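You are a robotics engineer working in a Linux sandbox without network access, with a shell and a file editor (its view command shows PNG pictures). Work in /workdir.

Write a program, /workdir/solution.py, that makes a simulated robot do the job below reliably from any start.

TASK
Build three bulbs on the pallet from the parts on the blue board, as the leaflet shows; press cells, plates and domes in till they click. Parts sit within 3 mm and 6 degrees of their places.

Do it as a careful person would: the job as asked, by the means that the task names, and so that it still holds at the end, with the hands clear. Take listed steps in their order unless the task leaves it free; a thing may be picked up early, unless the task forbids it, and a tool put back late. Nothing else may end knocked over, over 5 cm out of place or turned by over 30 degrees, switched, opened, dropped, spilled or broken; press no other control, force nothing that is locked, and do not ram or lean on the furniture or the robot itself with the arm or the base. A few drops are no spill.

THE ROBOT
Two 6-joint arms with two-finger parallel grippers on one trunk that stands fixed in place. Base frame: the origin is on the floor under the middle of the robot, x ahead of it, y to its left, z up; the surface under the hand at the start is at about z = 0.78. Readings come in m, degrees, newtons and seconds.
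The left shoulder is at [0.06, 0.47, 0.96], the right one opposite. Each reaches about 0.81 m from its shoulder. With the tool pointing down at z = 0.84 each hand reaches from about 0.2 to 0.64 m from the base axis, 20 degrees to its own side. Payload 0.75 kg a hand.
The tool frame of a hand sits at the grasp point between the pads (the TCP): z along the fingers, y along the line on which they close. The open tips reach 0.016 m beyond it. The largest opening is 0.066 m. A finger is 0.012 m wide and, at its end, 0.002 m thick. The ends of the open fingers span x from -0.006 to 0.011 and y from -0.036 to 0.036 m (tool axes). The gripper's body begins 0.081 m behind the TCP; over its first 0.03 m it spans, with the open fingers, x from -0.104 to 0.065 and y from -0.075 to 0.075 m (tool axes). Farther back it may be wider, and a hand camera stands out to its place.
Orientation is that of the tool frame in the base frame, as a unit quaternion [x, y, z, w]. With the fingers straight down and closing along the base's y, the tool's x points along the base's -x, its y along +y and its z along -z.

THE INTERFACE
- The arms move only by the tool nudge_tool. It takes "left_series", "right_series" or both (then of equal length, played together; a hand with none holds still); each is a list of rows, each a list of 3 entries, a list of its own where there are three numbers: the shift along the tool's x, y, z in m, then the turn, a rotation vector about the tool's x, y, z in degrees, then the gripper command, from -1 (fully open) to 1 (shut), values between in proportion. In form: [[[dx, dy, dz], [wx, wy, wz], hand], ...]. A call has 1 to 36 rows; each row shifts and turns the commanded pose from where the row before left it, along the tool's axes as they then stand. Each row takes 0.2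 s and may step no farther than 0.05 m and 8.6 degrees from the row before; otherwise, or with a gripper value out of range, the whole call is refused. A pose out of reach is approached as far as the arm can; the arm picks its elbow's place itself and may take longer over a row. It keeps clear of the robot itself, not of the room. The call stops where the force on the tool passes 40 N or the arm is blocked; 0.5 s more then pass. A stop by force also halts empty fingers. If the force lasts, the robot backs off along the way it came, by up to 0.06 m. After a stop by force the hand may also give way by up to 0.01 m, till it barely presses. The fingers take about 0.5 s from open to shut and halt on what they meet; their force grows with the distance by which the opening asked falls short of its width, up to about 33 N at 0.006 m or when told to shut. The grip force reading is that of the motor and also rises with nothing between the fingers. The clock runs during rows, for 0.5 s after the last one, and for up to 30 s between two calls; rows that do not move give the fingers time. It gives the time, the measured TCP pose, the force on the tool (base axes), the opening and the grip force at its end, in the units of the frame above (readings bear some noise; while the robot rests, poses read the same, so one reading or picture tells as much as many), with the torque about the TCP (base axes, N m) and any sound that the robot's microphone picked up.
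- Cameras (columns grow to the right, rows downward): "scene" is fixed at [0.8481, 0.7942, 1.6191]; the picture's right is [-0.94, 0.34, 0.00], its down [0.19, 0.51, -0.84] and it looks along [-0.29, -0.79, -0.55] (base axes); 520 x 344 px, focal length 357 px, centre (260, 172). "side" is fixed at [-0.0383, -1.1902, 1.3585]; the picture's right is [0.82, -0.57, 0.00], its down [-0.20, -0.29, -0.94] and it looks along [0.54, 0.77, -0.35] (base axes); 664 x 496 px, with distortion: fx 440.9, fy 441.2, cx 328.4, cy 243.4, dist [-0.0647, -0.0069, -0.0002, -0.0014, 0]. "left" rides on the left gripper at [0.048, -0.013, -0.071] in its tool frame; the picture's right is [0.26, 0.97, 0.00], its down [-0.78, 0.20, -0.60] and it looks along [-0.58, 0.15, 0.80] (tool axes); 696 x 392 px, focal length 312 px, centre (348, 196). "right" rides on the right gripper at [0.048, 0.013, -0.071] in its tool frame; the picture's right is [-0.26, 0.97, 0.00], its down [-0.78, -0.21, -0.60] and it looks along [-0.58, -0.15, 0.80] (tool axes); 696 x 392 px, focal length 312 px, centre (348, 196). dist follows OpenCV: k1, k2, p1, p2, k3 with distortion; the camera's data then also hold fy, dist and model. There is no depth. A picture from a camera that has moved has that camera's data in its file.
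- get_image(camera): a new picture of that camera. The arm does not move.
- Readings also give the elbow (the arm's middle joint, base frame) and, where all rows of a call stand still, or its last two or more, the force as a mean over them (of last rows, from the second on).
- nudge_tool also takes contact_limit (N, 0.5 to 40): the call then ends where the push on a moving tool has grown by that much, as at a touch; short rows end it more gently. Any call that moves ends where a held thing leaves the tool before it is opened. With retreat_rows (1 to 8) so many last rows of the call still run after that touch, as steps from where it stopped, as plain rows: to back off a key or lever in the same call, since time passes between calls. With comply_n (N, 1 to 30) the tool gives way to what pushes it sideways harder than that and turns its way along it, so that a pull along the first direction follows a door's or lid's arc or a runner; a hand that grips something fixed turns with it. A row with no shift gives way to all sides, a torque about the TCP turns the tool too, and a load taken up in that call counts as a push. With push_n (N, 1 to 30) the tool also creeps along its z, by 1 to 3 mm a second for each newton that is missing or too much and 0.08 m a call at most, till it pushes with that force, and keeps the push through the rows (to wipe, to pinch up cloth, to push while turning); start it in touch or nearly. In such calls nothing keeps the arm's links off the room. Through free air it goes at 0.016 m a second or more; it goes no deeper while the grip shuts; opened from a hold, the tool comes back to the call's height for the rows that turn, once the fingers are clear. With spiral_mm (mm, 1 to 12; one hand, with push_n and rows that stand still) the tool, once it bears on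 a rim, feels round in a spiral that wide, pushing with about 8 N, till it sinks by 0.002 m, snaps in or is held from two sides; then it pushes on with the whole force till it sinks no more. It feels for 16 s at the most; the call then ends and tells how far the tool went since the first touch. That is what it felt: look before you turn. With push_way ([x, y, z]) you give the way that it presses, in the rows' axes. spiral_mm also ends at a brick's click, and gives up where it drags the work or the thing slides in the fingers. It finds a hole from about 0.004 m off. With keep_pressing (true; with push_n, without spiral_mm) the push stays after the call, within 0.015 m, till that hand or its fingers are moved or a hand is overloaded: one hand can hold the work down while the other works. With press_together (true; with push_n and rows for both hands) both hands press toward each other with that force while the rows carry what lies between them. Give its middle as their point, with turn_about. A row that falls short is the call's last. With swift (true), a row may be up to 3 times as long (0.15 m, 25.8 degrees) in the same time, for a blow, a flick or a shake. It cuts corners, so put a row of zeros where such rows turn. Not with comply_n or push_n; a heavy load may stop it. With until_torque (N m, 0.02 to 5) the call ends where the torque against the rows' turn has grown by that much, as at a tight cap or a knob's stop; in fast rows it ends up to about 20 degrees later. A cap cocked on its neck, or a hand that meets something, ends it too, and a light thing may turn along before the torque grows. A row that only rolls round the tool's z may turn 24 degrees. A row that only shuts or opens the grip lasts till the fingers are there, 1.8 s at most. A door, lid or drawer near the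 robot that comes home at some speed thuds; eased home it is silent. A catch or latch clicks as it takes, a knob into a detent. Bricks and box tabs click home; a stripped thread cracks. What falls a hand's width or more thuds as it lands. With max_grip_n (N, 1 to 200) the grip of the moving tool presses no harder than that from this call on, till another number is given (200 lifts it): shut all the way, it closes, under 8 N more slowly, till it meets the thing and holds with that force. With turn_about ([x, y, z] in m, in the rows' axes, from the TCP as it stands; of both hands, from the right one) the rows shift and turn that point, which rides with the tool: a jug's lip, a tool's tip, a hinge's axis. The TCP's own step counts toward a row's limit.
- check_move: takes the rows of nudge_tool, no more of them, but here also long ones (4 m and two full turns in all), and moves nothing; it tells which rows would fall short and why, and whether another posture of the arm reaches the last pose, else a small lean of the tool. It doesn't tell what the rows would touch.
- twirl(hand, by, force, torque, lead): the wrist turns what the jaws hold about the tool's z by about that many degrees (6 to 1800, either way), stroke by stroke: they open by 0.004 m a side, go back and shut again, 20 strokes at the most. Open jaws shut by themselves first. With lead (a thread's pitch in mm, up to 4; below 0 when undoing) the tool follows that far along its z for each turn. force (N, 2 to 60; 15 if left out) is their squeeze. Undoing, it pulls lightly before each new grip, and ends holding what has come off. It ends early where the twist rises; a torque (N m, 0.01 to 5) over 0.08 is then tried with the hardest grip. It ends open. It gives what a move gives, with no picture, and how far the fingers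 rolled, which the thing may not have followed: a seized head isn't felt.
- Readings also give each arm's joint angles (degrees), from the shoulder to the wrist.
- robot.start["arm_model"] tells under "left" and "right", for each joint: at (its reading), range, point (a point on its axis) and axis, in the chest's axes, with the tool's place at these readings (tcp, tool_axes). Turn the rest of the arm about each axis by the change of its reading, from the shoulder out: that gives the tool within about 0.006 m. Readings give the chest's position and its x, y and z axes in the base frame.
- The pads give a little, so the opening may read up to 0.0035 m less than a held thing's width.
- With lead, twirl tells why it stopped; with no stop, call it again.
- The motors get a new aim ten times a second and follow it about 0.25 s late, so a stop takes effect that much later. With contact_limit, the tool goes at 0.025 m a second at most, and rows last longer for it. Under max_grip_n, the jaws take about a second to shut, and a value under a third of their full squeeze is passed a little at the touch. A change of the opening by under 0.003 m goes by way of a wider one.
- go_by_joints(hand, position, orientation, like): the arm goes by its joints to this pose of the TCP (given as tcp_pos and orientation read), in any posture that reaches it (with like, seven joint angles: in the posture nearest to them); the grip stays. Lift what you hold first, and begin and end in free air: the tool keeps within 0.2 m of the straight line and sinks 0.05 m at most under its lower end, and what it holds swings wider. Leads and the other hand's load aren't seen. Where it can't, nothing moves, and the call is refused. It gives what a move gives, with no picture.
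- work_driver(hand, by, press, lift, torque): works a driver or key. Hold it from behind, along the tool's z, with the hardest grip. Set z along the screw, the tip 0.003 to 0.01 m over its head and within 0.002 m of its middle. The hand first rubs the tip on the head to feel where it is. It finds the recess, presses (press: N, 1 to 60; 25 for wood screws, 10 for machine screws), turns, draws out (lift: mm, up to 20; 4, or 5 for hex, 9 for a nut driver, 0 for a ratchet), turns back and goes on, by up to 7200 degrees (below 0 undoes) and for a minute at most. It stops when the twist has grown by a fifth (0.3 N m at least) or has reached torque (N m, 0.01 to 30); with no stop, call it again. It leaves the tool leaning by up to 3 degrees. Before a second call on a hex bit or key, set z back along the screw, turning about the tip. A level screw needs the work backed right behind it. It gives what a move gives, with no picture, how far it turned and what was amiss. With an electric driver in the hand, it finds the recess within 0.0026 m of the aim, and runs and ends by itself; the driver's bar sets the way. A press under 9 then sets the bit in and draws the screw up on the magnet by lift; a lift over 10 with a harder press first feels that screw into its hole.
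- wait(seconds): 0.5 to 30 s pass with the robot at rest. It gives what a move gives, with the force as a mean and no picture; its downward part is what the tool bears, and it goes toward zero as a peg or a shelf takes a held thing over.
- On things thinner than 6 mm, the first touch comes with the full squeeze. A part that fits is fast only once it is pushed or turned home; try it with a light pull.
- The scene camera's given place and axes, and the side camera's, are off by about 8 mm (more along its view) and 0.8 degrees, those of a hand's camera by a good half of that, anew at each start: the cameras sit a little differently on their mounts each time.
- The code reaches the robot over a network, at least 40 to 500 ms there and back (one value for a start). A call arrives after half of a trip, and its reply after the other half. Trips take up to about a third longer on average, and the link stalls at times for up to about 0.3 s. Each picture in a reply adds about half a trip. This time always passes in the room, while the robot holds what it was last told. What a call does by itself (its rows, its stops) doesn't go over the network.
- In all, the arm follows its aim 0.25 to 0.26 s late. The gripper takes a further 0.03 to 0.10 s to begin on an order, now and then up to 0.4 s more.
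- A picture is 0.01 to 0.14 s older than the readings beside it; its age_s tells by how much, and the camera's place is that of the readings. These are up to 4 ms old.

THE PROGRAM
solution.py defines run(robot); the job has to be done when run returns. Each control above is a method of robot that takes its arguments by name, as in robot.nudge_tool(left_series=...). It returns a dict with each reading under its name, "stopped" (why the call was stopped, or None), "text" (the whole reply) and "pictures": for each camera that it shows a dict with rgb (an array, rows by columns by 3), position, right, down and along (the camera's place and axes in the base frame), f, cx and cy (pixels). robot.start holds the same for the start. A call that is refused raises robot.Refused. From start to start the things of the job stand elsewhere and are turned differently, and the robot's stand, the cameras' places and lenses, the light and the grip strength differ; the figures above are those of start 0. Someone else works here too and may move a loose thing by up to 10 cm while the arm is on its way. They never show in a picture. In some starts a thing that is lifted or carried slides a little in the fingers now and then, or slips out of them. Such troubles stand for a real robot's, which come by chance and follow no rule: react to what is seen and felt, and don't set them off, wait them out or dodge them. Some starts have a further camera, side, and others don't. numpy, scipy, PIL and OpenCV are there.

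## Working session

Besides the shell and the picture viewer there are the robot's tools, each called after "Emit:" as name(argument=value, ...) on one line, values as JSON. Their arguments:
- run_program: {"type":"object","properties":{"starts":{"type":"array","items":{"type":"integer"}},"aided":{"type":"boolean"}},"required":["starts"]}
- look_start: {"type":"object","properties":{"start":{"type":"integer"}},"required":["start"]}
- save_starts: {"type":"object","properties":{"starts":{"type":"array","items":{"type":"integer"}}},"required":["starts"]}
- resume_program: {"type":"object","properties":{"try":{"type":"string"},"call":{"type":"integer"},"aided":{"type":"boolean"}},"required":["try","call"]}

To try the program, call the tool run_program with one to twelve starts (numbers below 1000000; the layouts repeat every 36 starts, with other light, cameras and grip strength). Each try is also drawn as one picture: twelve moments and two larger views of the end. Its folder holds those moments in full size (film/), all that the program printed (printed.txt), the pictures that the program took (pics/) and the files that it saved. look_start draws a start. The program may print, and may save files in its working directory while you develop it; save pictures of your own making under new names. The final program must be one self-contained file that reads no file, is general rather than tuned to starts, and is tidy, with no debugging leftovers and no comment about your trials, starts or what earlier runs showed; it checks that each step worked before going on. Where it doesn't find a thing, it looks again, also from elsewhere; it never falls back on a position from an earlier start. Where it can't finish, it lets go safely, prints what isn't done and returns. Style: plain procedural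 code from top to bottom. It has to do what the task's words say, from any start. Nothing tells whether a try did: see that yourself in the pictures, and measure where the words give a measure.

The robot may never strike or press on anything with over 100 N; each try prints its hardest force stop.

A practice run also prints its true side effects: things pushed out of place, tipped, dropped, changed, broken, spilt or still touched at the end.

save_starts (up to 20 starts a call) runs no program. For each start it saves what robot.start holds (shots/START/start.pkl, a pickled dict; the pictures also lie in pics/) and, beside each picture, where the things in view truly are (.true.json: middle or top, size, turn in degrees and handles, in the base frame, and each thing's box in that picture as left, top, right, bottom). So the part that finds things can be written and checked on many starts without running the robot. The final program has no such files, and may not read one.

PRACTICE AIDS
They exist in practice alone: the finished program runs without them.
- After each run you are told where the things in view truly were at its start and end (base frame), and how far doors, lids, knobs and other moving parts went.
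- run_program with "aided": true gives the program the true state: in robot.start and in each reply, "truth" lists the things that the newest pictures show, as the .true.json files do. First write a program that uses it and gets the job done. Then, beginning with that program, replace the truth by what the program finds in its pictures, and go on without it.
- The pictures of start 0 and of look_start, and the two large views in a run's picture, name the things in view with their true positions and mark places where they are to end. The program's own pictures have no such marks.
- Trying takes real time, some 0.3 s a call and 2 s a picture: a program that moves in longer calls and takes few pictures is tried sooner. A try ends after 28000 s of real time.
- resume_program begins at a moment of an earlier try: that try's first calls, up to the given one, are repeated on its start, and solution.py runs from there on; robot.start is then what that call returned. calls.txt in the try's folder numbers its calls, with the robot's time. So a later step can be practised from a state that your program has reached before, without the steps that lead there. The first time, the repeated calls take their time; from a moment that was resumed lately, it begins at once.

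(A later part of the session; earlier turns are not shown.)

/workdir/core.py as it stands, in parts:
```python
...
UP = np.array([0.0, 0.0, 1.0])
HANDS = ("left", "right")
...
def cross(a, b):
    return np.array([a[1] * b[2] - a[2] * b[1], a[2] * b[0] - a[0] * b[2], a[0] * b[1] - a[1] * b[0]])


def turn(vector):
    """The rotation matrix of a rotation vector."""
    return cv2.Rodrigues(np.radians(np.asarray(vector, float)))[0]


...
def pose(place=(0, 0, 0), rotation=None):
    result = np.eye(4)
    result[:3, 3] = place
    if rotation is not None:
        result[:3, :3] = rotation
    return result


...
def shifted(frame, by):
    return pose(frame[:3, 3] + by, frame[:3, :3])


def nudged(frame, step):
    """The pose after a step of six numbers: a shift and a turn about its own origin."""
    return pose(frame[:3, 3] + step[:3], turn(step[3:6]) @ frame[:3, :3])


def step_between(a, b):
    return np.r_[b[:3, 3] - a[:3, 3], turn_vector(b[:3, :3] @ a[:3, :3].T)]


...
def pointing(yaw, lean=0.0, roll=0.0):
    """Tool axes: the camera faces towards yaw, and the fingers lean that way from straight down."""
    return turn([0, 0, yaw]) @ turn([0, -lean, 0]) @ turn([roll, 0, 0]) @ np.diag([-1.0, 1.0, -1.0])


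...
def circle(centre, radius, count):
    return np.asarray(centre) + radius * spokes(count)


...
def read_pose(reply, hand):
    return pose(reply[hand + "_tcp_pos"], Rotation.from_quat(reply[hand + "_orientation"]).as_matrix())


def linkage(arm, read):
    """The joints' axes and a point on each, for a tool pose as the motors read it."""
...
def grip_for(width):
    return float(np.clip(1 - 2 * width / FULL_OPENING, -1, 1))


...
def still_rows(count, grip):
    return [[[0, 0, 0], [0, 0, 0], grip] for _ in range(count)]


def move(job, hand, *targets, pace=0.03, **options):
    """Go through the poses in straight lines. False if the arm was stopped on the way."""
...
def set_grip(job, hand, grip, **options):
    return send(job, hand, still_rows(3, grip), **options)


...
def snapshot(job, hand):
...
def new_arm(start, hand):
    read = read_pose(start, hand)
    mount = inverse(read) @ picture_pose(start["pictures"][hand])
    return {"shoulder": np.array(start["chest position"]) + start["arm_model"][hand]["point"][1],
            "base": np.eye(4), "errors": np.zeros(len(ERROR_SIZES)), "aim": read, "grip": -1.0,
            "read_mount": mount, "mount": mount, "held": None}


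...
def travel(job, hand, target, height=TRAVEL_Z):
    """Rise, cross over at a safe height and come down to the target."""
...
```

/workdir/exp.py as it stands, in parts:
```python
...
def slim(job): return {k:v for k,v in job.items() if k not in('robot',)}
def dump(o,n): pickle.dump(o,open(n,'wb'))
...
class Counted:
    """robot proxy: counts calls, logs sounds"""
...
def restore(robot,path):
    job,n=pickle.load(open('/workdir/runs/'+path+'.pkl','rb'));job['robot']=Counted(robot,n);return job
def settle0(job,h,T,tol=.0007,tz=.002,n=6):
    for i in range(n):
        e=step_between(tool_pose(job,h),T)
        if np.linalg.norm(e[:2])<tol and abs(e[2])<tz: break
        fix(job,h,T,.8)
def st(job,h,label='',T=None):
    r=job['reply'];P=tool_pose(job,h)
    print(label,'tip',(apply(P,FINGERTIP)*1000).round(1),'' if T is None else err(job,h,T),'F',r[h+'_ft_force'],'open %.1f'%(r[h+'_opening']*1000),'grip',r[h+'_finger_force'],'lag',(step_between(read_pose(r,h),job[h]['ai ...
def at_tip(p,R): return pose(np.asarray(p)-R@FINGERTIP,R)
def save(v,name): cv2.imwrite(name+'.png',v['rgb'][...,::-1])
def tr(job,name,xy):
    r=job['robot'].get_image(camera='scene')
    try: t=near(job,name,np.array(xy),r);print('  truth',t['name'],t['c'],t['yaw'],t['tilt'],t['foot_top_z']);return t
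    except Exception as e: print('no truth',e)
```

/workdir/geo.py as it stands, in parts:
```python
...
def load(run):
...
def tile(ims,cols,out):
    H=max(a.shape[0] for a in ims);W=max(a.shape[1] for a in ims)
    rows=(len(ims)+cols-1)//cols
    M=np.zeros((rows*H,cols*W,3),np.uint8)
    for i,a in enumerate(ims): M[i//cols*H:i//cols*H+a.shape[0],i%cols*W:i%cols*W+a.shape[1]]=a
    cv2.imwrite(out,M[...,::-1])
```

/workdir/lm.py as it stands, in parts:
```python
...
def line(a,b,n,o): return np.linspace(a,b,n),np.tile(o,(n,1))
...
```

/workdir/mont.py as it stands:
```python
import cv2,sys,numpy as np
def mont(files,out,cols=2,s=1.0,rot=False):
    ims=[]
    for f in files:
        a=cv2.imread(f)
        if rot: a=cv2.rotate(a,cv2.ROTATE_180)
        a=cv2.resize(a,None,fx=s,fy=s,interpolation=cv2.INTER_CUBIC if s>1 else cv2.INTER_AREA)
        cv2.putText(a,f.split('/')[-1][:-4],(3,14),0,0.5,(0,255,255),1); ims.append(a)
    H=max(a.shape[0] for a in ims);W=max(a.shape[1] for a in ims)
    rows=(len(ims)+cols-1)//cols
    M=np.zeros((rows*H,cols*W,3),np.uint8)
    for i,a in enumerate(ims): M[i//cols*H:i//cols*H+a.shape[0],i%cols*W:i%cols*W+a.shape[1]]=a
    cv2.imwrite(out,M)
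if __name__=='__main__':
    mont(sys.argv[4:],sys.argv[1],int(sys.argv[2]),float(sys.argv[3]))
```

Emit:
run_program(starts=[0], aided=true)

```text
start 0: the program crashed; ended at 70 s after 54 calls; force stops 0; side effects: bk housing1 is still touched; picture: runs/007_start0/film.png
truly, at the start (base frame, m): white housing middle [0.437, 0.06, 0.824], turned -90.0 degrees; white housing middle [0.55, 0.288, 0.816], turned -24.0 degrees; white housing middle [0.281, 0.158, 0.824], turned -33.0 degrees; wired cell middle [0.337, 0.035, 0.825], turned -16.0 degrees; light plate middle [0.273, -0.126, 0.795], turned 72.0 degrees; opal dome middle [0.437, -0.36, 0.815], turned -90.0 degrees; wired cell middle [0.285, 0.066, 0.825], turned -5.0 degrees; light plate middle [0.296, -0.277, 0.804], turned 16.0 degrees; opal dome middle [0.457, -0.531, 0.809], turned -35.0 degrees; wired cell middle [0.347, -0.08, 0.825], turned 59.0 degrees; light plate middle [0.305, -0.375, 0.804], turned 50.0 degrees; opal dome middle [0.293, -0.568, 0.8], turned 93.0 degrees; bulb pallet middle [0.433, -0.15, 0.816], turned -90.0 degrees; blue kit board middle [0.375, -0.15, 0.796], turned -90.0 degrees; bulb leaflet middle [0.612, -0.159, 0.913], turned -91.0 degrees
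truly, at the end (base frame, m): white housing middle [0.44, 0.061, 0.865], turned -90.0 degrees; white housing middle [0.55, 0.288, 0.816], turned -24.0 degrees; white housing middle [0.281, 0.154, 0.863], turned -33.0 degrees; wired cell middle [0.337, 0.031, 0.857], turned -15.0 degrees; light plate middle [0.273, -0.128, 0.818], turned 72.0 degrees; opal dome middle [0.437, -0.362, 0.825], turned -90.0 degrees; wired cell middle [0.285, 0.062, 0.859], turned -5.0 degrees; light plate middle [0.296, -0.279, 0.819], turned 16.0 degrees; opal dome middle [0.457, -0.532, 0.809], turned -35.0 degrees; wired cell middle [0.346, -0.083, 0.85], turned 59.0 degrees; light plate middle [0.305, -0.377, 0.813], turned 50.0 degrees; opal dome middle [0.293, -0.568, 0.8], turned 93.0 degrees; bulb pallet middle [0.433, -0.153, 0.838], turned -90.0 degrees; blue kit board middle [0.375, -0.152, 0.818], turned -90.0 degrees; bulb leaflet middle [0.612, -0.159, 0.913], turned -91.0 degrees; empty housing middle [0.736, 0.248, 0.812], turned -35.0 degrees
truly, parts that move: green press button slides from 0 (shut) to 5 (open) mm: -0 at the start, -0 to -0 on the way, -0 at the end; driver board turns from 0 (shut) to 170 (open) degrees: -0 at the start, -0 to -0 on the way, -0 at the end; driver board turns from 0 (shut) to 170 (open) degrees: -0 at the start, -0 to -0 on the way, -0 at the end; driver board turns from 0 (shut) to 170 (open) degrees: -0 at the start, -0 to -0 on the way, -0 at the end; battery lead turns from 0 (shut) to 110 (open) degrees: -0 at the start, -0 to -0 on the way, -0 at the end; press ram slides from 0 (shut) to 105 (open) mm: 0 at the start, 0 to 0 on the way, 0 at the end
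[0.7338262476894639, 0.7437801708132195] 17
CHECKPOINT setup call 39
(np.float64(0.5837536979179312), 2.8474771374856197e-16, 84.86356396289024, -20.25029580495736)
pre tip [ 45.4 181.9 882.2] [-0.4 -0.4 31.2  0.2  0.5  0.4] F [-4.6, 7.1, -0.6] open 24.0 grip 0.1 lag [ 0.4  0.4 -1.2]
at tip [ 46.5 182.6 851.2] [ 0.5  0.3  0.2  0.1 -0.1 -0.1] F [-2.9, 4.2, 0.0] open 24.0 grip 0.0 lag [ 0.3 -1.   0.6]
shut tip [ 47.6 182.6 851.7] [ 1.6  0.3  0.7  0.  -0.2  0. ] F [-2.0, 4.4, 4.6] open 7.2 grip 32.8 lag [-0.8 -1.   0.1]
  truth white housing [0.062 0.209 0.824] -91.0 1 [0.788, 0.861]
up tip [ 48.  190.7 895.2] [ 2.5  7.8 44.   2.4  1.8  0.7] F [-6.6, 10.1, -19.2] open 2.1 grip 32.7 lag [0. 0. 0.]
  truth white housing [0.061 0.214 0.86 ] -90.0 10 [0.817, 0.904]
(np.float64(0.6984490950860391), -0.16839251971913394, 108.38971566011534, -27.110182064259025)
Traceback (most recent call last):
  File "solution.py", line 22, in run
    move(job,h,shifted(P,UP*.01),pace=.02);settle0(job,h,P);st(job,h,'over',P);save(look(job,h),'a4');t=tr(job,'housing',SOCKETS[0])
                                           ~~~~~~~^^^^^^^^^
  File "/workdir/exp.py", line 40, in settle0
    fix(job,h,T,.8)
    ~~~^^^^^^^^^^^^
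  File "/workdir/exp.py", line 18, in fix
    return jog(job,h,gain*step_between(read_pose(job['reply'],h),pose_to_read(job[h],T)),still=still)
  File "/workdir/exp.py", line 16, in jog
    a=job[h];return send(job,h,rows_between(a['aim'],nudged(a['aim'],step),a['grip'],max(np.linalg.norm(step[:3])/n*1.01,0.004))+still_rows(still,a['grip']),**k)
                    ~~~~^^^^^^^^^^^^^^^^^^^^^^^^^^^^^^^^^^^^^^^^^^^^^^^^^^^^^^^^^^^^^^^^^^^^^^^^^^^^^^^^^^^^^^^^^^^^^^^^^^^^^^^^^^^^^^^^^^^^^^^^^^^^^^^^^^^^^^^^^
  File "/workdir/core.py", line 202, in send
    reply = job["reply"] = job["robot"].nudge_tool(**{hand + "_series": rows}, **options)
                           ~~~~~~~~~~~~~~~~~~~~~~~^^^^^^^^^^^^^^^^^^^^^^^^^^^^^^^^^^^^^^^
  File "/workdir/exp.py", line 27, in g
    r=f(**a);s.n+=1
Refused: row 1 steps farther than a row can; nothing moved
```

```bash
cd /workdir; cd runs/007_start0 && python ../../mont.py ../../v/a.png 2 1.3 a0.png a1.png a2.png a3.png; ls . film; tail -20 calls.txt
```

```text
.:
a0.png
a1.png
a2.png
a3.png
calls.txt
film
film.png
pics
printed.txt
setup.pkl
solution.py

film:
00_0s.png
01_6s.png
02_13s.png
03_26s.png
04_33s.png
05_38s.png
06_43s.png
07_49s.png
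08_57s.png
09_67s.png
10_69s.png
11_70s.png
34 47.8 s nudge_tool
35 47.9 s get_image
36 49.3 s nudge_tool
37 49.3 s get_image
38 50.8 s nudge_tool
39 57.4 s nudge_tool
40 61.1 s nudge_tool
41 61.2 s get_image
42 62.6 s nudge_tool
43 63.4 s nudge_tool
44 64.2 s nudge_tool
45 65.0 s nudge_tool
46 65.0 s get_image
47 66.5 s nudge_tool
48 66.5 s get_image
49 66.7 s get_image
50 68.5 s nudge_tool
51 68.5 s get_image
52 68.7 s get_image
53 69.5 s nudge_tool
```

View /workdir/v/a.png

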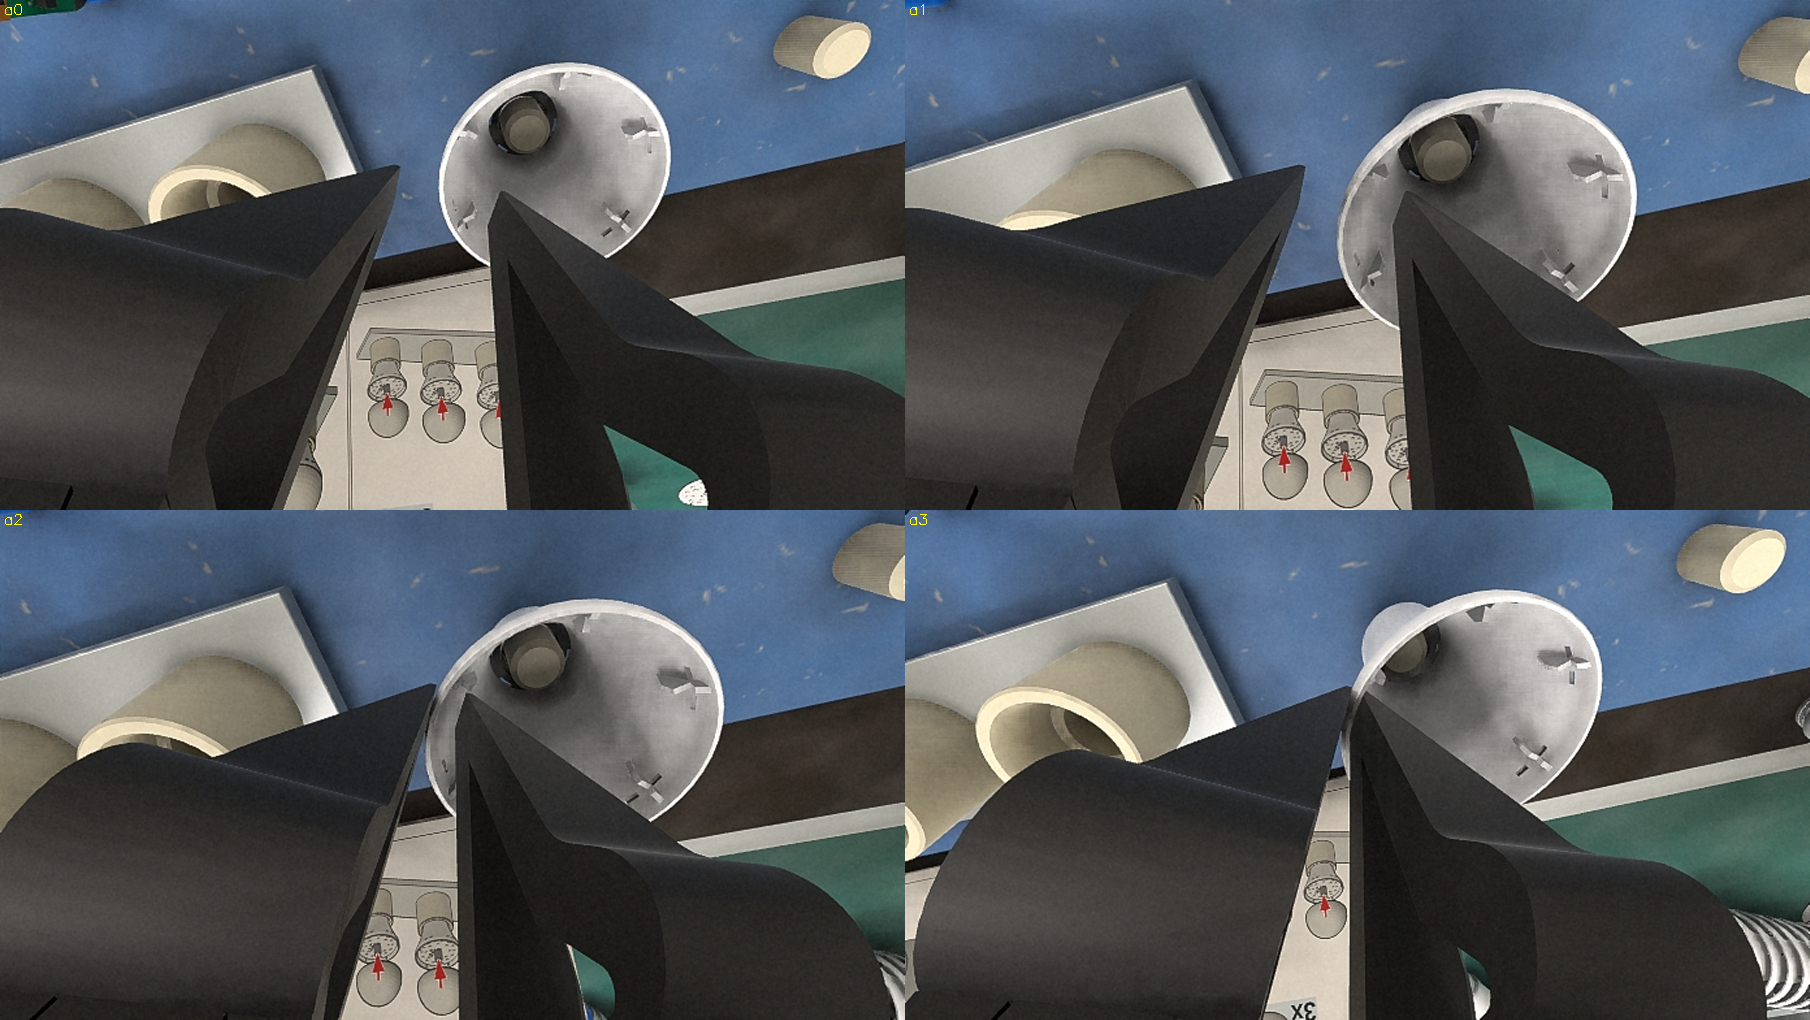

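```bash
cd /workdir && cat > solution.py <<'E'
import sys; sys.path.insert(0,'/workdir')
from exp import *
def run(robot):
    job=restore(robot,'007_start0/setup')
    h='left';arm=job[h]
    c=np.array([.062,.21,.824])
    top=c+[0,0,.036]
    for yaw in(-30,-45,-60):
      R=pointing(yaw);side=-R[:,1]
      for i,d in enumerate((.003,.005,.007,.010,.014)):
        G=at_tip(top+side*.032-UP*d,R)
        arm['grip']=grip_for(.024)
        if i==0:
            travel(job,h,shifted(G,UP*.03),.92);settle0(job,h,shifted(G,UP*.03))
            move(job,h,shifted(G,UP*.004),pace=.01)
        settle0(job,h,G,tz=.0007)
        set_grip(job,h,1.0,max_grip_n=12);st(job,h,'yaw %d depth %g'%(yaw,d),G);tr(job,'housing',c)
        save(snapshot(job,h),'a%d_%d'%(-yaw,i))
        set_grip(job,h,grip_for(.024))
E
```

```text
(no output)
```

Emit:
resume_program(try="007_start0", call=39, aided=true)

```text
start 0: the program ran to its end; ended at 204 s after 160 calls; force stops 0; side effects: none; picture: runs/008_start0/film.png
truly, at the start (base frame, m): white housing middle [0.437, 0.06, 0.824], turned -90.0 degrees; white housing middle [0.55, 0.288, 0.816], turned -24.0 degrees; white housing middle [0.281, 0.158, 0.824], turned -33.0 degrees; wired cell middle [0.337, 0.035, 0.825], turned -16.0 degrees; light plate middle [0.273, -0.126, 0.795], turned 72.0 degrees; opal dome middle [0.437, -0.36, 0.815], turned -90.0 degrees; wired cell middle [0.285, 0.066, 0.825], turned -5.0 degrees; light plate middle [0.296, -0.277, 0.804], turned 16.0 degrees; opal dome middle [0.457, -0.531, 0.809], turned -35.0 degrees; wired cell middle [0.347, -0.08, 0.825], turned 59.0 degrees; light plate middle [0.305, -0.375, 0.804], turned 50.0 degrees; opal dome middle [0.293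, -0.568, 0.8], turned 93.0 degrees; bulb pallet middle [0.433, -0.15, 0.816], turned -90.0 degrees; blue kit board middle [0.375, -0.15, 0.796], turned -90.0 degrees; bulb leaflet middle [0.612, -0.159, 0.913], turned -91.0 degrees
truly, at the end (base frame, m): white housing middle [0.436, 0.059, 0.824], turned -85.0 degrees; white housing middle [0.55, 0.288, 0.816], turned -24.0 degrees; white housing middle [0.281, 0.158, 0.824], turned -33.0 degrees; wired cell middle [0.337, 0.035, 0.825], turned -16.0 degrees; light plate middle [0.273, -0.126, 0.795], turned 72.0 degrees; opal dome middle [0.437, -0.36, 0.815], turned -90.0 degrees; wired cell middle [0.285, 0.066, 0.825], turned -5.0 degrees; light plate middle [0.296, -0.277, 0.804], turned 16.0 degrees; opal dome middle [0.457, -0.531, 0.809], turned -35.0 degrees; wired cell middle [0.347, -0.08, 0.825], turned 59.0 degrees; light plate middle [0.305, -0.375, 0.804], turned 50.0 degrees; opal dome middle [0.293, -0.568, 0.8], turned 93.0 degrees; bulb pallet middle [0.433, -0.15, 0.816], turned -90.0 degrees; blue kit board middle [0.375, -0.15, 0.796], turned -90.0 degrees; bulb leaflet middle [0.612, -0.159, 0.913], turned -91.0 degrees; empty housing middle [0.736, 0.248, 0.812], turned -35.0 degrees
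truly, parts that move: green press button slides from 0 (shut) to 5 (open) mm: -0 at the start, -0 to -0 on the way, -0 at the end; driver board turns from 0 (shut) to 170 (open) degrees: -0 at the start, -0 to -0 on the way, -0 at the end; driver board turns from 0 (shut) to 170 (open) degrees: -0 at the start, -0 to -0 on the way, -0 at the end; driver board turns from 0 (shut) to 170 (open) degrees: -0 at the start, -0 to -0 on the way, -0 at the end; press ram slides from 0 (shut) to 105 (open) mm: 0 at the start, 0 to 0 on the way, 0 at the end
, -0.9, 1.5] open 3.0 grip 10.8 lag [-0.9  1.1  1.6]
  truth white housing [0.062 0.21  0.824] -87.0 1 [0.787, 0.861]
yaw -30 depth 0.01 tip [ 47.  183.5 851. ] [ 1.   1.2  1.1  0.  -0.2  0.1] F [0.2, 0.1, 2.2] open 7.5 grip 15.2 lag [-1.5  0.2 -1.2]
  truth white housing [0.062 0.209 0.824] -86.0 0 [0.788, 0.86]
yaw -30 depth 0.014 tip [ 47.2 183.8 843.6] [ 1.2  1.4 -2.5  0.3  0.1  0.2] F [1.0, 0.2, 3.5] open 8.1 grip 17.0 lag [-3.7 -2.5  0.1]
  truth white housing [0.061 0.209 0.824] -84.0 1 [0.787, 0.861]
yaw -45 depth 0.003 tip [ 41.5 190.2 857. ] [2.2 2.8 0.  0.3 0.2 0.2] F [3.4, -3.4, 0.2] open 2.4 grip 13.7 lag [ 1.  -1.9 11.1]
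  truth white housing [0.063 0.211 0.825] -84.0 4 [0.786, 0.864]
yaw -45 depth 0.005 tip [ 41.2 188.  857.9] [ 1.6  0.5  2.9  0.3 -0.5 -0.4] F [-1.3, 3.0, 0.2] open 2.1 grip 14.2 lag [-1.4 -3.3 11.1]
  truth white housing [0.063 0.21  0.826] -90.0 3 [0.787, 0.864]
yaw -45 depth 0.007 tip [ 40.7 185.9 854.3] [ 1.2 -1.3  1.4 -0.5 -0.5 -0.1] F [2.0, -3.0, 2.6] open 2.4 grip 14.0 lag [1.  2.1 3.4]
  truth white housing [0.062 0.21  0.824] -90.0 1 [0.787, 0.861]
yaw -45 depth 0.01 tip [ 41.6 185.7 849.6] [ 2.2 -1.6 -0.4 -0.3 -0.2  0.2] F [2.3, -2.7, 3.1] open 7.2 grip 19.8 lag [0.5 2.8 1.8]
  truth white housing [0.062 0.208 0.824] -91.0 2 [0.787, 0.862]
yaw -45 depth 0.014 tip [ 44.  191.6 845.5] [ 4.6  4.2 -0.5  0.  -0.2  0.4] F [1.9, 1.4, -1.3] open 6.3 grip 14.2 lag [-6.  -7.2  8.8]
  truth white housing [0.063 0.211 0.825] -89.0 4 [0.786, 0.864]
yaw -60 depth 0.003 tip [ 34.8 191.6 860.6] [ 0.4 -2.3  3.7 -0.4 -0.4 -0. ] F [2.3, -3.1, -0.6] open 0.0 grip 18.7 lag [ 0.2  0.1 11.8]
  truth white housing [0.062 0.209 0.824] -89.0 0 [0.788, 0.86]
yaw -60 depth 0.005 tip [ 34.3 193.9 857.3] [ 0.  -0.   2.3 -0.2  0.1 -0. ] F [-1.4, 0.3, 1.7] open 2.1 grip 13.7 lag [ 0.7  2.4 -1.1]
  truth white housing [0.062 0.21  0.824] -87.0 2 [0.787, 0.862]
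yaw -60 depth 0.007 tip [ 36.7 195.2 852.5] [ 2.3  1.1 -0.5  0.5 -0.4  0.3] F [-1.2, 3.8, 1.5] open 7.2 grip 20.8 lag [-3.3 -2.  -0.1]
  truth white housing [0.062 0.21  0.824] -86.0 2 [0.787, 0.862]
yaw -60 depth 0.01 tip [ 35.9 195.5 848.6] [ 1.4  1.3 -1.4  0.4 -0.5 -0.4] F [2.1, -0.9, 0.6] open 7.8 grip 19.4 lag [-2.3 -2.1  8.4]
  truth white housing [0.061 0.21  0.824] -85.0 1 [0.788, 0.861]
yaw -60 depth 0.014 tip [ 37.  194.2 852.1] [ 2.7  0.2  6.1 -0.2 -0.1  0.3] F [1.1, -0.4, 3.8] open 7.2 grip 22.0 lag [-2.9 -1.5 -0. ]
  truth white housing [0.062 0.21  0.824] -85.0 1 [0.787, 0.861]
```

```bash
cd /workdir; cat >> exp.py <<'E'
def jac(arm,read):
    ax,pt=linkage(arm,read)
    return np.array([np.r_[np.radians(cross(a,read[:3,3]-p)),a] for a,p in zip(ax,pt)]).T
E
cat > solution.py <<'E'
import sys; sys.path.insert(0,'/workdir')
from exp import *
def run(robot):
    robot=Counted(robot)
    job={'robot':robot,'reply':robot.start}
    for h in HANDS: job[h]=new_arm(robot.start,h)
    rng=np.random.default_rng(1);L=[]
    for h,places in(('right',[([.42,-.15,.98],20),([.3,-.5,.95],0)]),('left',[([.33,.1,.97],-40)])):
      arm=job[h]
      for p,yaw in places:
        move(job,h,pose(p,pointing(yaw)))
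        q=np.zeros(6)
        for k in range(36):
            a0=arm['aim'];r0=read_pose(job['reply'],h);J=jac(arm,r0)
            d=rng.normal(size=6)*rng.choice([.5,1,2])-.3*q;q+=d
            s=J@d;n=rng.choice([1,3,6]);still=rng.choice([0,2])
            n=max(n,int(np.linalg.norm(s[:3])/.04)+1,int(np.linalg.norm(s[3:])/7)+1)
            rows=[]
            for i in range(n):
                ax=nudged(a0,s*i/n)[:3,:3];rows.append([(ax.T@s[:3]/n).tolist(),(ax.T@s[3:]/n).tolist(),-1])
            r=robot.nudge_tool(**{h+'_series':rows+still_rows(still,-1)});job['reply']=r
            for sh,v,_ in rows: arm['aim']=arm['aim']@pose(sh,turn(v))
            e=dict(h=h,p=p,a0=a0,a1=arm['aim'],r0=r0,r1=read_pose(r,h),n=n,still=still,q=r[h+'_joint angles'],F=r[h+'_ft_force'],T=r[h+'_torque'])
            if k%6==5:
                job['reply']=robot.wait(seconds=1.5);e['r2']=read_pose(job['reply'],h)
            L.append(e)
      move(job,h,pose(arm['shoulder']+[.22,0,.1],pointing(0)))
    dump((slim(job),L),'log.pkl');print(r['text'])
E
```

```text
(no output)
```

Emit:
run_program(starts=[0,3])

```text
start 0: the program ran to its end; ended at 201 s after 131 calls; force stops 0; side effects: none; picture: runs/009_start0/film.png
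truly, at the start (base frame, m): white housing middle [0.437, 0.06, 0.824], turned -90.0 degrees; white housing middle [0.55, 0.288, 0.816], turned -24.0 degrees; white housing middle [0.281, 0.158, 0.824], turned -33.0 degrees; wired cell middle [0.337, 0.035, 0.825], turned -16.0 degrees; light plate middle [0.273, -0.126, 0.795], turned 72.0 degrees; opal dome middle [0.437, -0.36, 0.815], turned -90.0 degrees; wired cell middle [0.285, 0.066, 0.825], turned -5.0 degrees; light plate middle [0.296, -0.277, 0.804], turned 16.0 degrees; opal dome middle [0.457, -0.531, 0.809], turned -35.0 degrees; wired cell middle [0.347, -0.08, 0.825], turned 59.0 degrees; light plate middle [0.305, -0.375, 0.804], turned 50.0 degrees; opal dome middle [0.293, -0.568, 0.8], turned 93.0 degrees; bulb pallet middle [0.433, -0.15, 0.816], turned -90.0 degrees; blue kit board middle [0.375, -0.15, 0.796], turned -90.0 degrees; bulb leaflet middle [0.612, -0.159, 0.913], turned -91.0 degrees
truly, at the end (base frame, m): white housing middle [0.437, 0.06, 0.824], turned -90.0 degrees; white housing middle [0.55, 0.288, 0.816], turned -24.0 degrees; white housing middle [0.281, 0.158, 0.824], turned -33.0 degrees; wired cell middle [0.337, 0.035, 0.825], turned -16.0 degrees; light plate middle [0.273, -0.126, 0.795], turned 72.0 degrees; opal dome middle [0.437, -0.36, 0.815], turned -90.0 degrees; wired cell middle [0.285, 0.066, 0.825], turned -5.0 degrees; light plate middle [0.296, -0.277, 0.804], turned 16.0 degrees; opal dome middle [0.457, -0.531, 0.809], turned -35.0 degrees; wired cell middle [0.347, -0.08, 0.825], turned 59.0 degrees; light plate middle [0.305, -0.375, 0.804], turned 50.0 degrees; opal dome middle [0.293, -0.568, 0.8], turned 93.0 degrees; battery middle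 [0.288, -0.78, 0.793], turned -4.0 degrees; blue kit board middle [0.375, -0.15, 0.796], turned -90.0 degrees; green press button middle [0.646, -0.491, 0.857], slid to -0.0 (shut 0.0, open 0.005); driver board middle [0.362, -0.782, 0.786], turned to -0.0 degrees (shut 0.0, open 170.0)
truly, parts that move: green press button slides from 0 (shut) to 5 (open) mm: -0 at the start, -0 to -0 on the way, -0 at the end; driver board turns from 0 (shut) to 170 (open) degrees: -0 at the start, -0 to -0 on the way, -0 at the end; driver board turns from 0 (shut) to 170 (open) degrees: -0 at the start, -0 to -0 on the way, -0 at the end; driver board turns from 0 (shut) to 170 (open) degrees: -0 at the start, -0 to -0 on the way, -0 at the end
t: 195.5
left_tcp_pos: [0.3212, 0.0896, 0.959]
left_orientation: [0.322, 0.947, -0.011, -0.019]
left_ft_force: [0.2, 0.1, -1.7]
left_mean force: [0.75, -0.71, -0.93]
left_torque: [-0.01, 0.05, 0.01]
left_opening: 0.066
left_finger_force: 0.1
left_joint angles: [54.5, 22.7, 0.0, 78.0, 2.3, 80.5, 16.5]
left_elbow: [0.159, 0.3311, 1.214]
right_tcp_pos: [0.2757, -0.4691, 1.0552]
right_orientation: [-0.001, 1.0, 0.009, -0.002]
right_ft_force: [-0.2, 0.4, -0.1]
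right_mean force: [0.16, -0.06, 0.14]
right_torque: [0.01, -0.03, 0.01]
right_opening: 0.066
right_finger_force: 0.2
right_joint angles: [-0.6, -27.1, 0.0, 116.9, 1.0, 90.4, -0.9]
right_elbow: [-0.0241, -0.4691, 1.2539]
left joints allow a turn about the tool's z of: [190.0, -150.0]
chest position: [0.0002, 0.0001, 0.96]
chest axes: [[1.0, 0.0, 0.0], [0.0, 1.0, 0.0], [0.0, 0.0, 1.0]]

start 3: the program ran to its end; ended at 240 s after 131 calls; force stops 0; side effects: none; picture: runs/009_start3/film.png
truly, at the start (base frame, m): white housing middle [0.437, 0.16, 0.824], turned -90.0 degrees; white housing middle [0.486, 0.254, 0.824], turned -104.0 degrees; white housing middle [0.366, 0.325, 0.824], turned -90.0 degrees; wired cell middle [0.335, -0.002, 0.825], turned -170.0 degrees; light plate middle [0.264, 0.028, 0.795], turned -30.0 degrees; opal dome middle [0.437, -0.26, 0.815], turned -90.0 degrees; wired cell middle [0.273, 0.142, 0.825], turned 64.0 degrees; light plate middle [0.305, -0.18, 0.804], turned -20.0 degrees; opal dome middle [0.497, -0.422, 0.805], turned -171.0 degrees; wired cell middle [0.525, -0.204, 0.813], turned -153.0 degrees; light plate middle [0.264, -0.28, 0.799], turned -87.0 degrees; opal dome middle [0.323, -0.445, 0.806], turned 142.0 degrees; blue kit board middle [0.375, -0.05, 0.796], turned -90.0 degrees; bulb pallet middle [0.433, -0.05, 0.816], turned -90.0 degrees; bulb leaflet middle [0.625, -0.05, 0.913], turned -90.0 degrees; green press button middle [0.646, -0.391, 0.857], slid to -0.0 (shut 0.0, open 0.005)
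truly, at the end (base frame, m): white housing middle [0.437, 0.16, 0.824], turned -90.0 degrees; white housing middle [0.486, 0.254, 0.824], turned -104.0 degrees; white housing middle [0.366, 0.325, 0.824], turned -90.0 degrees; wired cell middle [0.335, -0.002, 0.825], turned -170.0 degrees; light plate middle [0.264, 0.028, 0.795], turned -30.0 degrees; opal dome middle [0.437, -0.26, 0.815], turned -90.0 degrees; wired cell middle [0.273, 0.142, 0.825], turned 64.0 degrees; light plate middle [0.305, -0.18, 0.804], turned -20.0 degrees; opal dome middle [0.497, -0.422, 0.805], turned -171.0 degrees; wired cell middle [0.525, -0.204, 0.813], turned -153.0 degrees; light plate middle [0.264, -0.28, 0.799], turned -87.0 degrees; opal dome middle [0.323, -0.445, 0.806], turned 142.0 degrees; battery middle [0.288, -0.68, 0.793], turned -4.0 degrees; driver board middle [0.362, -0.682, 0.786], turned to -0.0 degrees (shut 0.0, open 170.0); driver board middle [0.309, -0.7, 0.786], turned to -0.0 degrees (shut 0.0, open 170.0); battery middle [0.387, -0.704, 0.793], turned 174.0 degrees
truly, parts that move: green press button slides from 0 (shut) to 5 (open) mm: -0 at the start, -0 to -0 on the way, -0 at the end; driver board turns from 0 (shut) to 170 (open) degrees: -0 at the start, -0 to -0 on the way, -0 at the end; driver board turns from 0 (shut) to 170 (open) degrees: -0 at the start, -0 to -0 on the way, -0 at the end; driver board turns from 0 (shut) to 170 (open) degrees: -0 at the start, -0 to -0 on the way, -0 at the end
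t: 233.8
left_tcp_pos: [0.3221, 0.0901, 0.9617]
left_orientation: [0.321, 0.947, -0.008, -0.017]
left_ft_force: [-0.2, -1.2, 0.2]
left_mean force: [0.34, 0.33, -0.46]
left_torque: [0.02, 0.04, 0.0]
left_opening: 0.066
left_finger_force: 0.0
left_joint angles: [54.6, 22.5, 0.0, 77.7, 1.9, 80.9, 16.8]
left_elbow: [0.1579, 0.3317, 1.214]
right_tcp_pos: [0.2782, -0.4698, 1.0566]
right_orientation: [0.001, 1.0, 0.01, 0.002]
right_ft_force: [1.3, 0.9, 0.3]
right_mean force: [0.21, 0.32, -0.03]
right_torque: [0.0, -0.02, 0.01]
right_opening: 0.066
right_finger_force: 0.1
right_joint angles: [-1.0, -26.8, 0.0, 116.5, 1.2, 90.2, -1.0]
right_elbow: [-0.022, -0.4689, 1.2547]
left joints allow a turn about the tool's z of: [190.0, -150.0]
chest position: [0.0001, 0.0, 0.9601]
chest axes: [[1.0, 0.0, 0.0], [0.0, 1.0, 0.0], [0.0, 0.0, 1.0]]
```

```bash
cd /workdir && python -c "import matplotlib; print(matplotlib.__version__)"; cat > plot.py <<'E'
import numpy as np,cv2
def panel(series,xl,yl,title='',W=400,H=300,lines=False):
    im=np.full((H,W,3),255,np.uint8)
    f=lambda x,y:(int((x-xl[0])/(xl[1]-xl[0])*W),int(H-(y-yl[0])/(yl[1]-yl[0])*H))
    cv2.line(im,f(xl[0],0),f(xl[1],0),(200,200,200));cv2.line(im,f(0,yl[0]),f(0,yl[1]),(200,200,200))
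    cols=[(200,0,0),(0,150,0),(0,0,220),(200,120,0),(150,0,150),(0,150,150),(0,0,0)]
    for k,(x,y) in enumerate(series):
        P=[f(a,b) for a,b in zip(x,y)]
        for i,p in enumerate(P):
            cv2.circle(im,p,2,cols[k%7],-1)
            if lines and i: cv2.line(im,P[i-1],p,cols[k%7])
    cv2.putText(im,'%s x%s y%s'%(title,xl,yl),(3,12),0,.4,(0,0,0));cv2.rectangle(im,(0,0),(W-1,H-1),(0,0,0))
    return im
E
cat > t.py <<'E'
from exp import *
import geo;from plot import panel
ims=[]
for s in(0,3):
  job,L=pickle.load(open(f'runs/009_start{s}/log.pkl','rb'))
  S=[[] for j in range(6)]
  for g in range(3):
    E=L[36*g:36*g+36];arm=job[E[0]['h']]
    dq=np.array([np.linalg.solve(jac(arm,e['r0']),step_between(e['r0'],e['r1'])) for e in E])
    lag=np.array([np.linalg.solve(jac(arm,e['r1']),step_between(e['r1'],e['a1'])) for e in E])
    for j in range(6): S[j].append((dq[:,j],lag[:,j]))
    print(s,g,'creep',np.array([step_between(e['r1'],e['r2'])[:3]*1000 for e in E if 'r2' in e]).round(1).tolist())
  ims+=[panel(S[j],(-3,3),(-1.2,1.2),'j%d'%j) for j in range(6)]
geo.tile(ims,3,'v/a.png')
E
python t.py
```

```text
0 0 creep [[0.3, -0.1, -0.1], [-0.1, -0.2, 0.1], [0.0, 0.3, 0.2], [0.1, 0.5, 0.4], [0.0, 0.2, 0.0], [0.5, -0.3, 0.0]]
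0 1 creep [[-0.5, 0.4, -0.5], [-0.2, 0.1, -0.2], [-0.3, 0.0, 0.0], [-0.4, 0.2, -0.4], [0.4, 0.0, 0.4], [-0.3, -0.1, -0.3]]
0 2 creep [[0.2, -0.1, 0.4], [0.3, -0.1, 0.7], [0.0, 0.2, -0.4], [0.4, -0.2, 0.2], [-0.5, -0.3, 0.4], [0.0, -0.2, 0.3]]
3 0 creep [[0.1, -0.2, -0.4], [0.0, -0.3, 0.2], [0.1, 0.4, 0.5], [0.2, 0.4, 0.3], [-0.1, -0.3, -0.7], [0.4, -0.2, 0.1]]
3 1 creep [[-1.2, 0.7, -0.2], [-0.4, 0.2, -0.4], [-0.3, 0.3, -0.2], [-0.5, 0.5, -1.2], [0.5, -0.1, 0.4], [-0.4, -0.1, -0.3]]
3 2 creep [[0.0, 0.3, 0.1], [-0.4, -0.2, 0.8], [-0.1, 0.1, -0.6], [0.4, -0.2, 0.1], [0.0, -0.8, 0.8], [-0.1, -0.2, 0.2]]Traceback (most recent call last):
  File "<string>", line 1, in <module>
    import matplotlib; print(matplotlib.__version__)
    ^^^^^^^^^^^^^^^^^
ModuleNotFoundError: No module named 'matplotlib'
```

View /workdir/v/a.png

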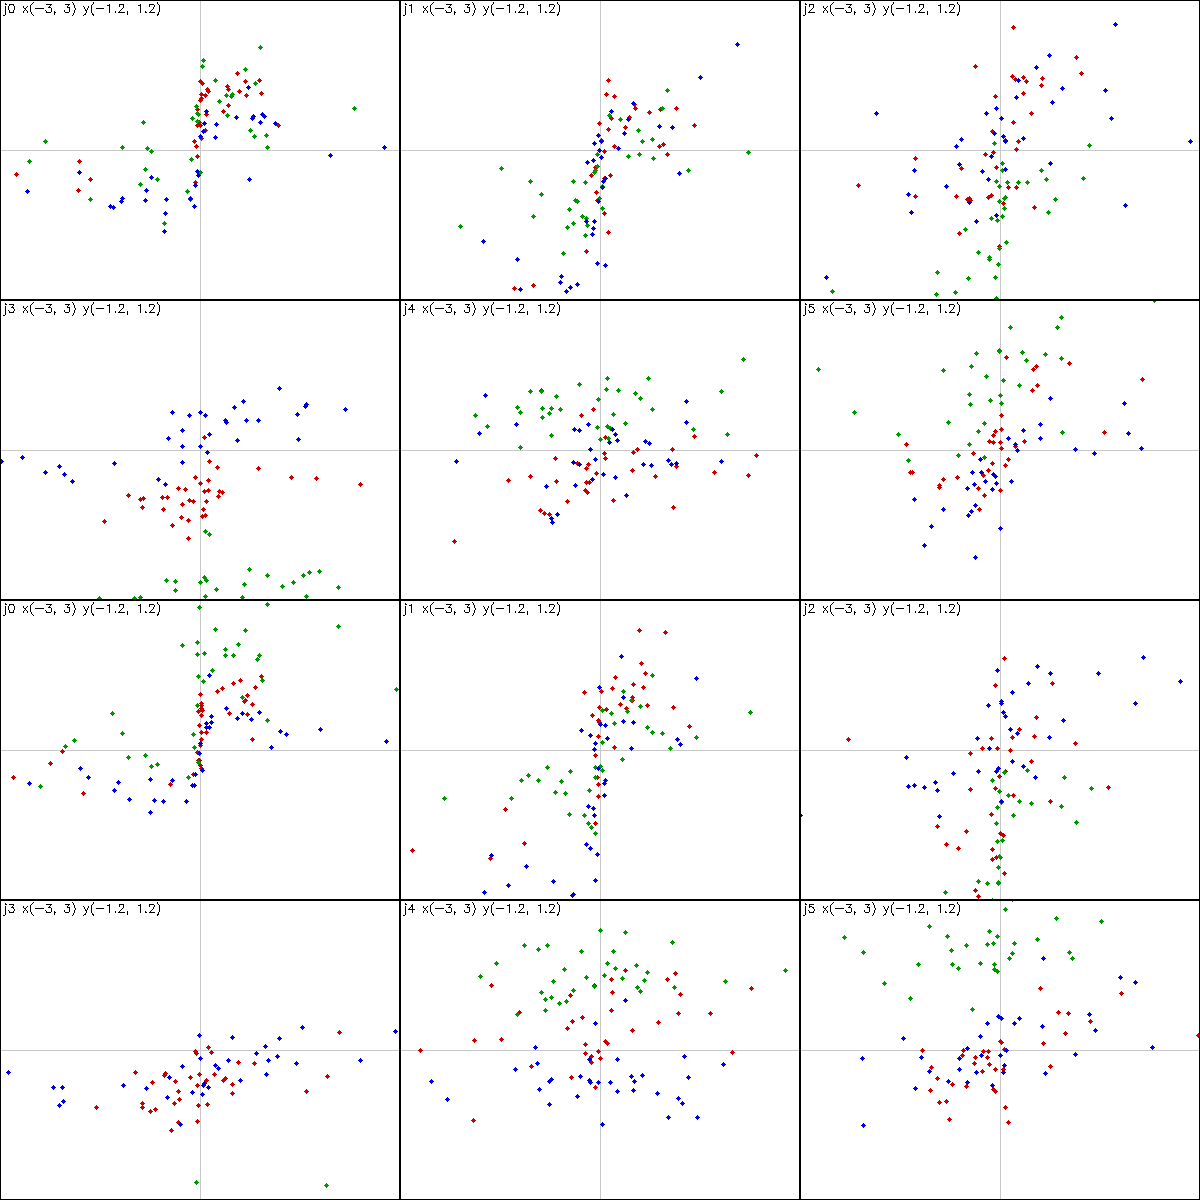

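```bash
cd /workdir && cat > t.py <<'E'
from exp import *
import geo;from plot import panel
ims=[]
for s in(0,):
  job,L=pickle.load(open(f'runs/009_start{s}/log.pkl','rb'))
  S=[[] for j in range(6)];S2=[[] for j in range(6)]
  for g in range(3):
    E=L[36*g:36*g+36];arm=job[E[0]['h']]
    dq=np.array([np.linalg.solve(jac(arm,e['r0']),step_between(e['r0'],e['r1'])) for e in E])
    dc=np.array([np.linalg.solve(jac(arm,e['r0']),step_between(e['a0'],e['a1'])) for e in E])
    lag=np.array([np.linalg.solve(jac(arm,e['r1']),step_between(e['r1'],e['a1'])) for e in E])
    tau=np.array([-(jac(arm,e['r1'])*np.array([57.3]*3+[1]*3)[:,None]).T@np.r_[e['F'],e['T']] for e in E])
    for j in range(6): S[j].append((tau[:,j],lag[:,j]));S2[j].append((dq[:,j],tau[:,j]))
    if g==0:
      for e,a,b,c,d in zip(E,dc,dq,lag,tau): print(e['n'],e['still'],a[:3].round(2),b[:3].round(2),c[:3].round(2),d[:3].round(2))
  ims+=[panel(S[j],(-3,3) if j<3 else (-.5,.5),(-1.2,1.2),'lag(tau) j%d'%j) for j in range(6)]
  ims+=[panel(S2[j],(-3,3),(-3,3) if j<3 else (-.5,.5),'tau(dq) j%d'%j) for j in range(6)]
geo.tile(ims,3,'v/a.png')
E
python t.py
```

```text
6 0 [0.17 0.41 0.17] [-0.08  0.52 -0.21] [ 0.07  0.37 -0.04] [ 0.04 -0.06 -0.67]
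1 0 [ 0.31  0.17 -0.02] [0.1  0.1  0.24] [ 0.28  0.44 -0.3 ] [-0.29  0.01 -0.93]
1 0 [ 0.15 -0.15 -0.19] [ 0.02  0.13 -0.13] [ 0.41  0.16 -0.37] [-0.15 -0.53 -0.99]
1 2 [ 0.81 -2.84 -1.88] [ 0.69 -1.31 -2.12] [ 0.55 -1.23 -0.28] [-0.08 -1.22 -0.97]
1 2 [-0.56  2.84 -0.54] [-0.05  1.42 -0.44] [ 0.03  0.19 -0.4 ] [ 0.07 -0.5  -1.65]
3 2 [-1.92  0.04  0.85] [-1.65  0.22  0.2 ] [-0.24  0.03  0.22] [ 0.14  0.45 -0.45]
6 2 [0.11 0.05 0.55] [-0.04  0.07  0.35] [-0.05 -0.01  0.45] [-0.06  0.24  0.55]
1 0 [ 0.64 -0.41  0.76] [0.12 0.04 0.64] [ 0.47 -0.46  0.57] [-0.04  0.57  1.31]
1 2 [-0.23  0.02  0.36] [ 0.08 -0.03  0.35] [ 0.15 -0.41  0.58] [-0.02  0.06  0.5 ]
3 2 [ 0.91 -1.69  0.24] [ 0.6  -0.99  0.48] [ 0.47 -1.08  0.29] [ 0.51 -0.34  0.97]
1 2 [ 0.    0.91 -0.26] [ 0.03  0.06 -0.12] [ 0.44 -0.23  0.15] [-0.21  0.45  0.54]
6 0 [-3.39 -2.2   1.76] [-2.76 -1.28  1.22] [-0.2  -1.11  0.61] [0.05 0.25 1.61]
1 0 [ 1.36  1.73 -0.28] [0.56 0.12 0.24] [0.61 0.56 0.01] [0.08 1.02 0.45]
1 2 [ 0.52 -1.09 -0.12] [ 0.7   0.13 -0.1 ] [ 0.44 -0.66 -0.02] [ 0.35 -0.17  0.44]
1 2 [ 0.94  0.85 -0.86] [ 0.92 -0.01 -0.49] [ 0.46  0.21 -0.4 ] [-0.21 -0.18 -0.94]
3 0 [-0.05  0.83 -0.14] [ 0.01  0.74 -0.17] [ 0.39  0.3  -0.38] [ 0.46 -0.77 -1.36]
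1 0 [ 0.39  0.92 -0.88] [ 0.43  0.91 -0.61] [ 0.36  0.32 -0.67] [ 0.24 -0.33 -1.37]
1 2 [ 0.24 -0.54 -0.11] [ 0.11 -0.07 -0.01] [ 0.48 -0.14 -0.77] [-0.04 -0.16 -0.28]
3 2 [-0.22 -0.38  0.02] [-0.04  0.07 -0.46] [ 0.29 -0.51 -0.39] [ 0.31 -0.06 -0.11]
6 0 [-0.09  0.13  0.43] [ 0.01 -0.05  0.52] [ 0.19 -0.34 -0.46] [0.01 0.22 1.21]
1 0 [-2.35  1.78 -1.14] [-1.82  1.15 -1.27] [-0.33  0.33 -0.37] [ 0.2  -0.95 -1.87]
2 0 [ 0.99 -4.69  0.38] [ 0.35 -3.41  0.13] [ 0.31 -0.84 -0.3 ] [ 0.15 -0.45  0.05]
3 0 [1.07 1.65 2.24] [1.18 0.53 1.15] [0.19 0.33 0.74] [-0.36  0.84  0.8 ]
6 0 [ 0.02  0.67 -2.07] [-0.01  0.96 -1.27] [ 0.22  0.05 -0.07] [-0.41 -0.82 -1.91]
3 0 [0.7  0.54 0.3 ] [ 0.42  0.38 -0.06] [0.51 0.18 0.43] [-0.11  0.41 -0.08]
6 0 [ 0.01 -2.98  0.47] [ 0.09 -1.51  0.19] [ 0.43 -1.24  0.59] [0.13 0.31 1.41]
6 0 [-0.15  0.22  0.54] [-0.04 -0.21  0.62] [ 0.32 -0.82  0.52] [ 0.15 -0.34  0.47]
3 2 [-2.25  1.71 -1.52] [-1.81  0.89 -0.66] [-0.09  0.03 -0.37] [-0.52 -0.67 -1.72]
3 2 [ 0.26  0.95 -0.37] [-0.04  1.01 -0.58] [ 0.19 -0.04 -0.14] [ 0.3  -0.76 -1.77]
3 0 [ 0.37 -0.    0.42] [ 0.01  0.15 -0.37] [ 0.55 -0.21  0.67] [-0.03  0.01 -0.76]
6 0 [ 0.03 -0.1  -0.37] [ 0.03 -0.13  0.28] [ 0.53 -0.2   0.07] [-0.14 -0.86 -1.68]
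1 0 [-0.45 -3.84  1.22] [ 0.02 -2.63  0.21] [ 0.09 -1.35  0.98] [0.49 0.66 1.89]
3 0 [-0.64  1.44 -0.17] [-0.14  0.03  0.23] [-0.39  0.08  0.56] [-0.27  0.04 -0.43]
3 0 [1.3  0.56 0.39] [0.43 0.22 0.4 ] [0.48 0.43 0.55] [0.25 0.6  0.61]
6 2 [ 0.97  0.28 -0.92] [0.89 0.44 0.05] [ 0.56  0.26 -0.43] [ 0.2  -0.76 -1.89]
3 0 [-0.88  0.15  0.24] [-0.06  0.17 -0.05] [-0.26  0.25 -0.14] [ 0.12 -0.35 -0.96]
```

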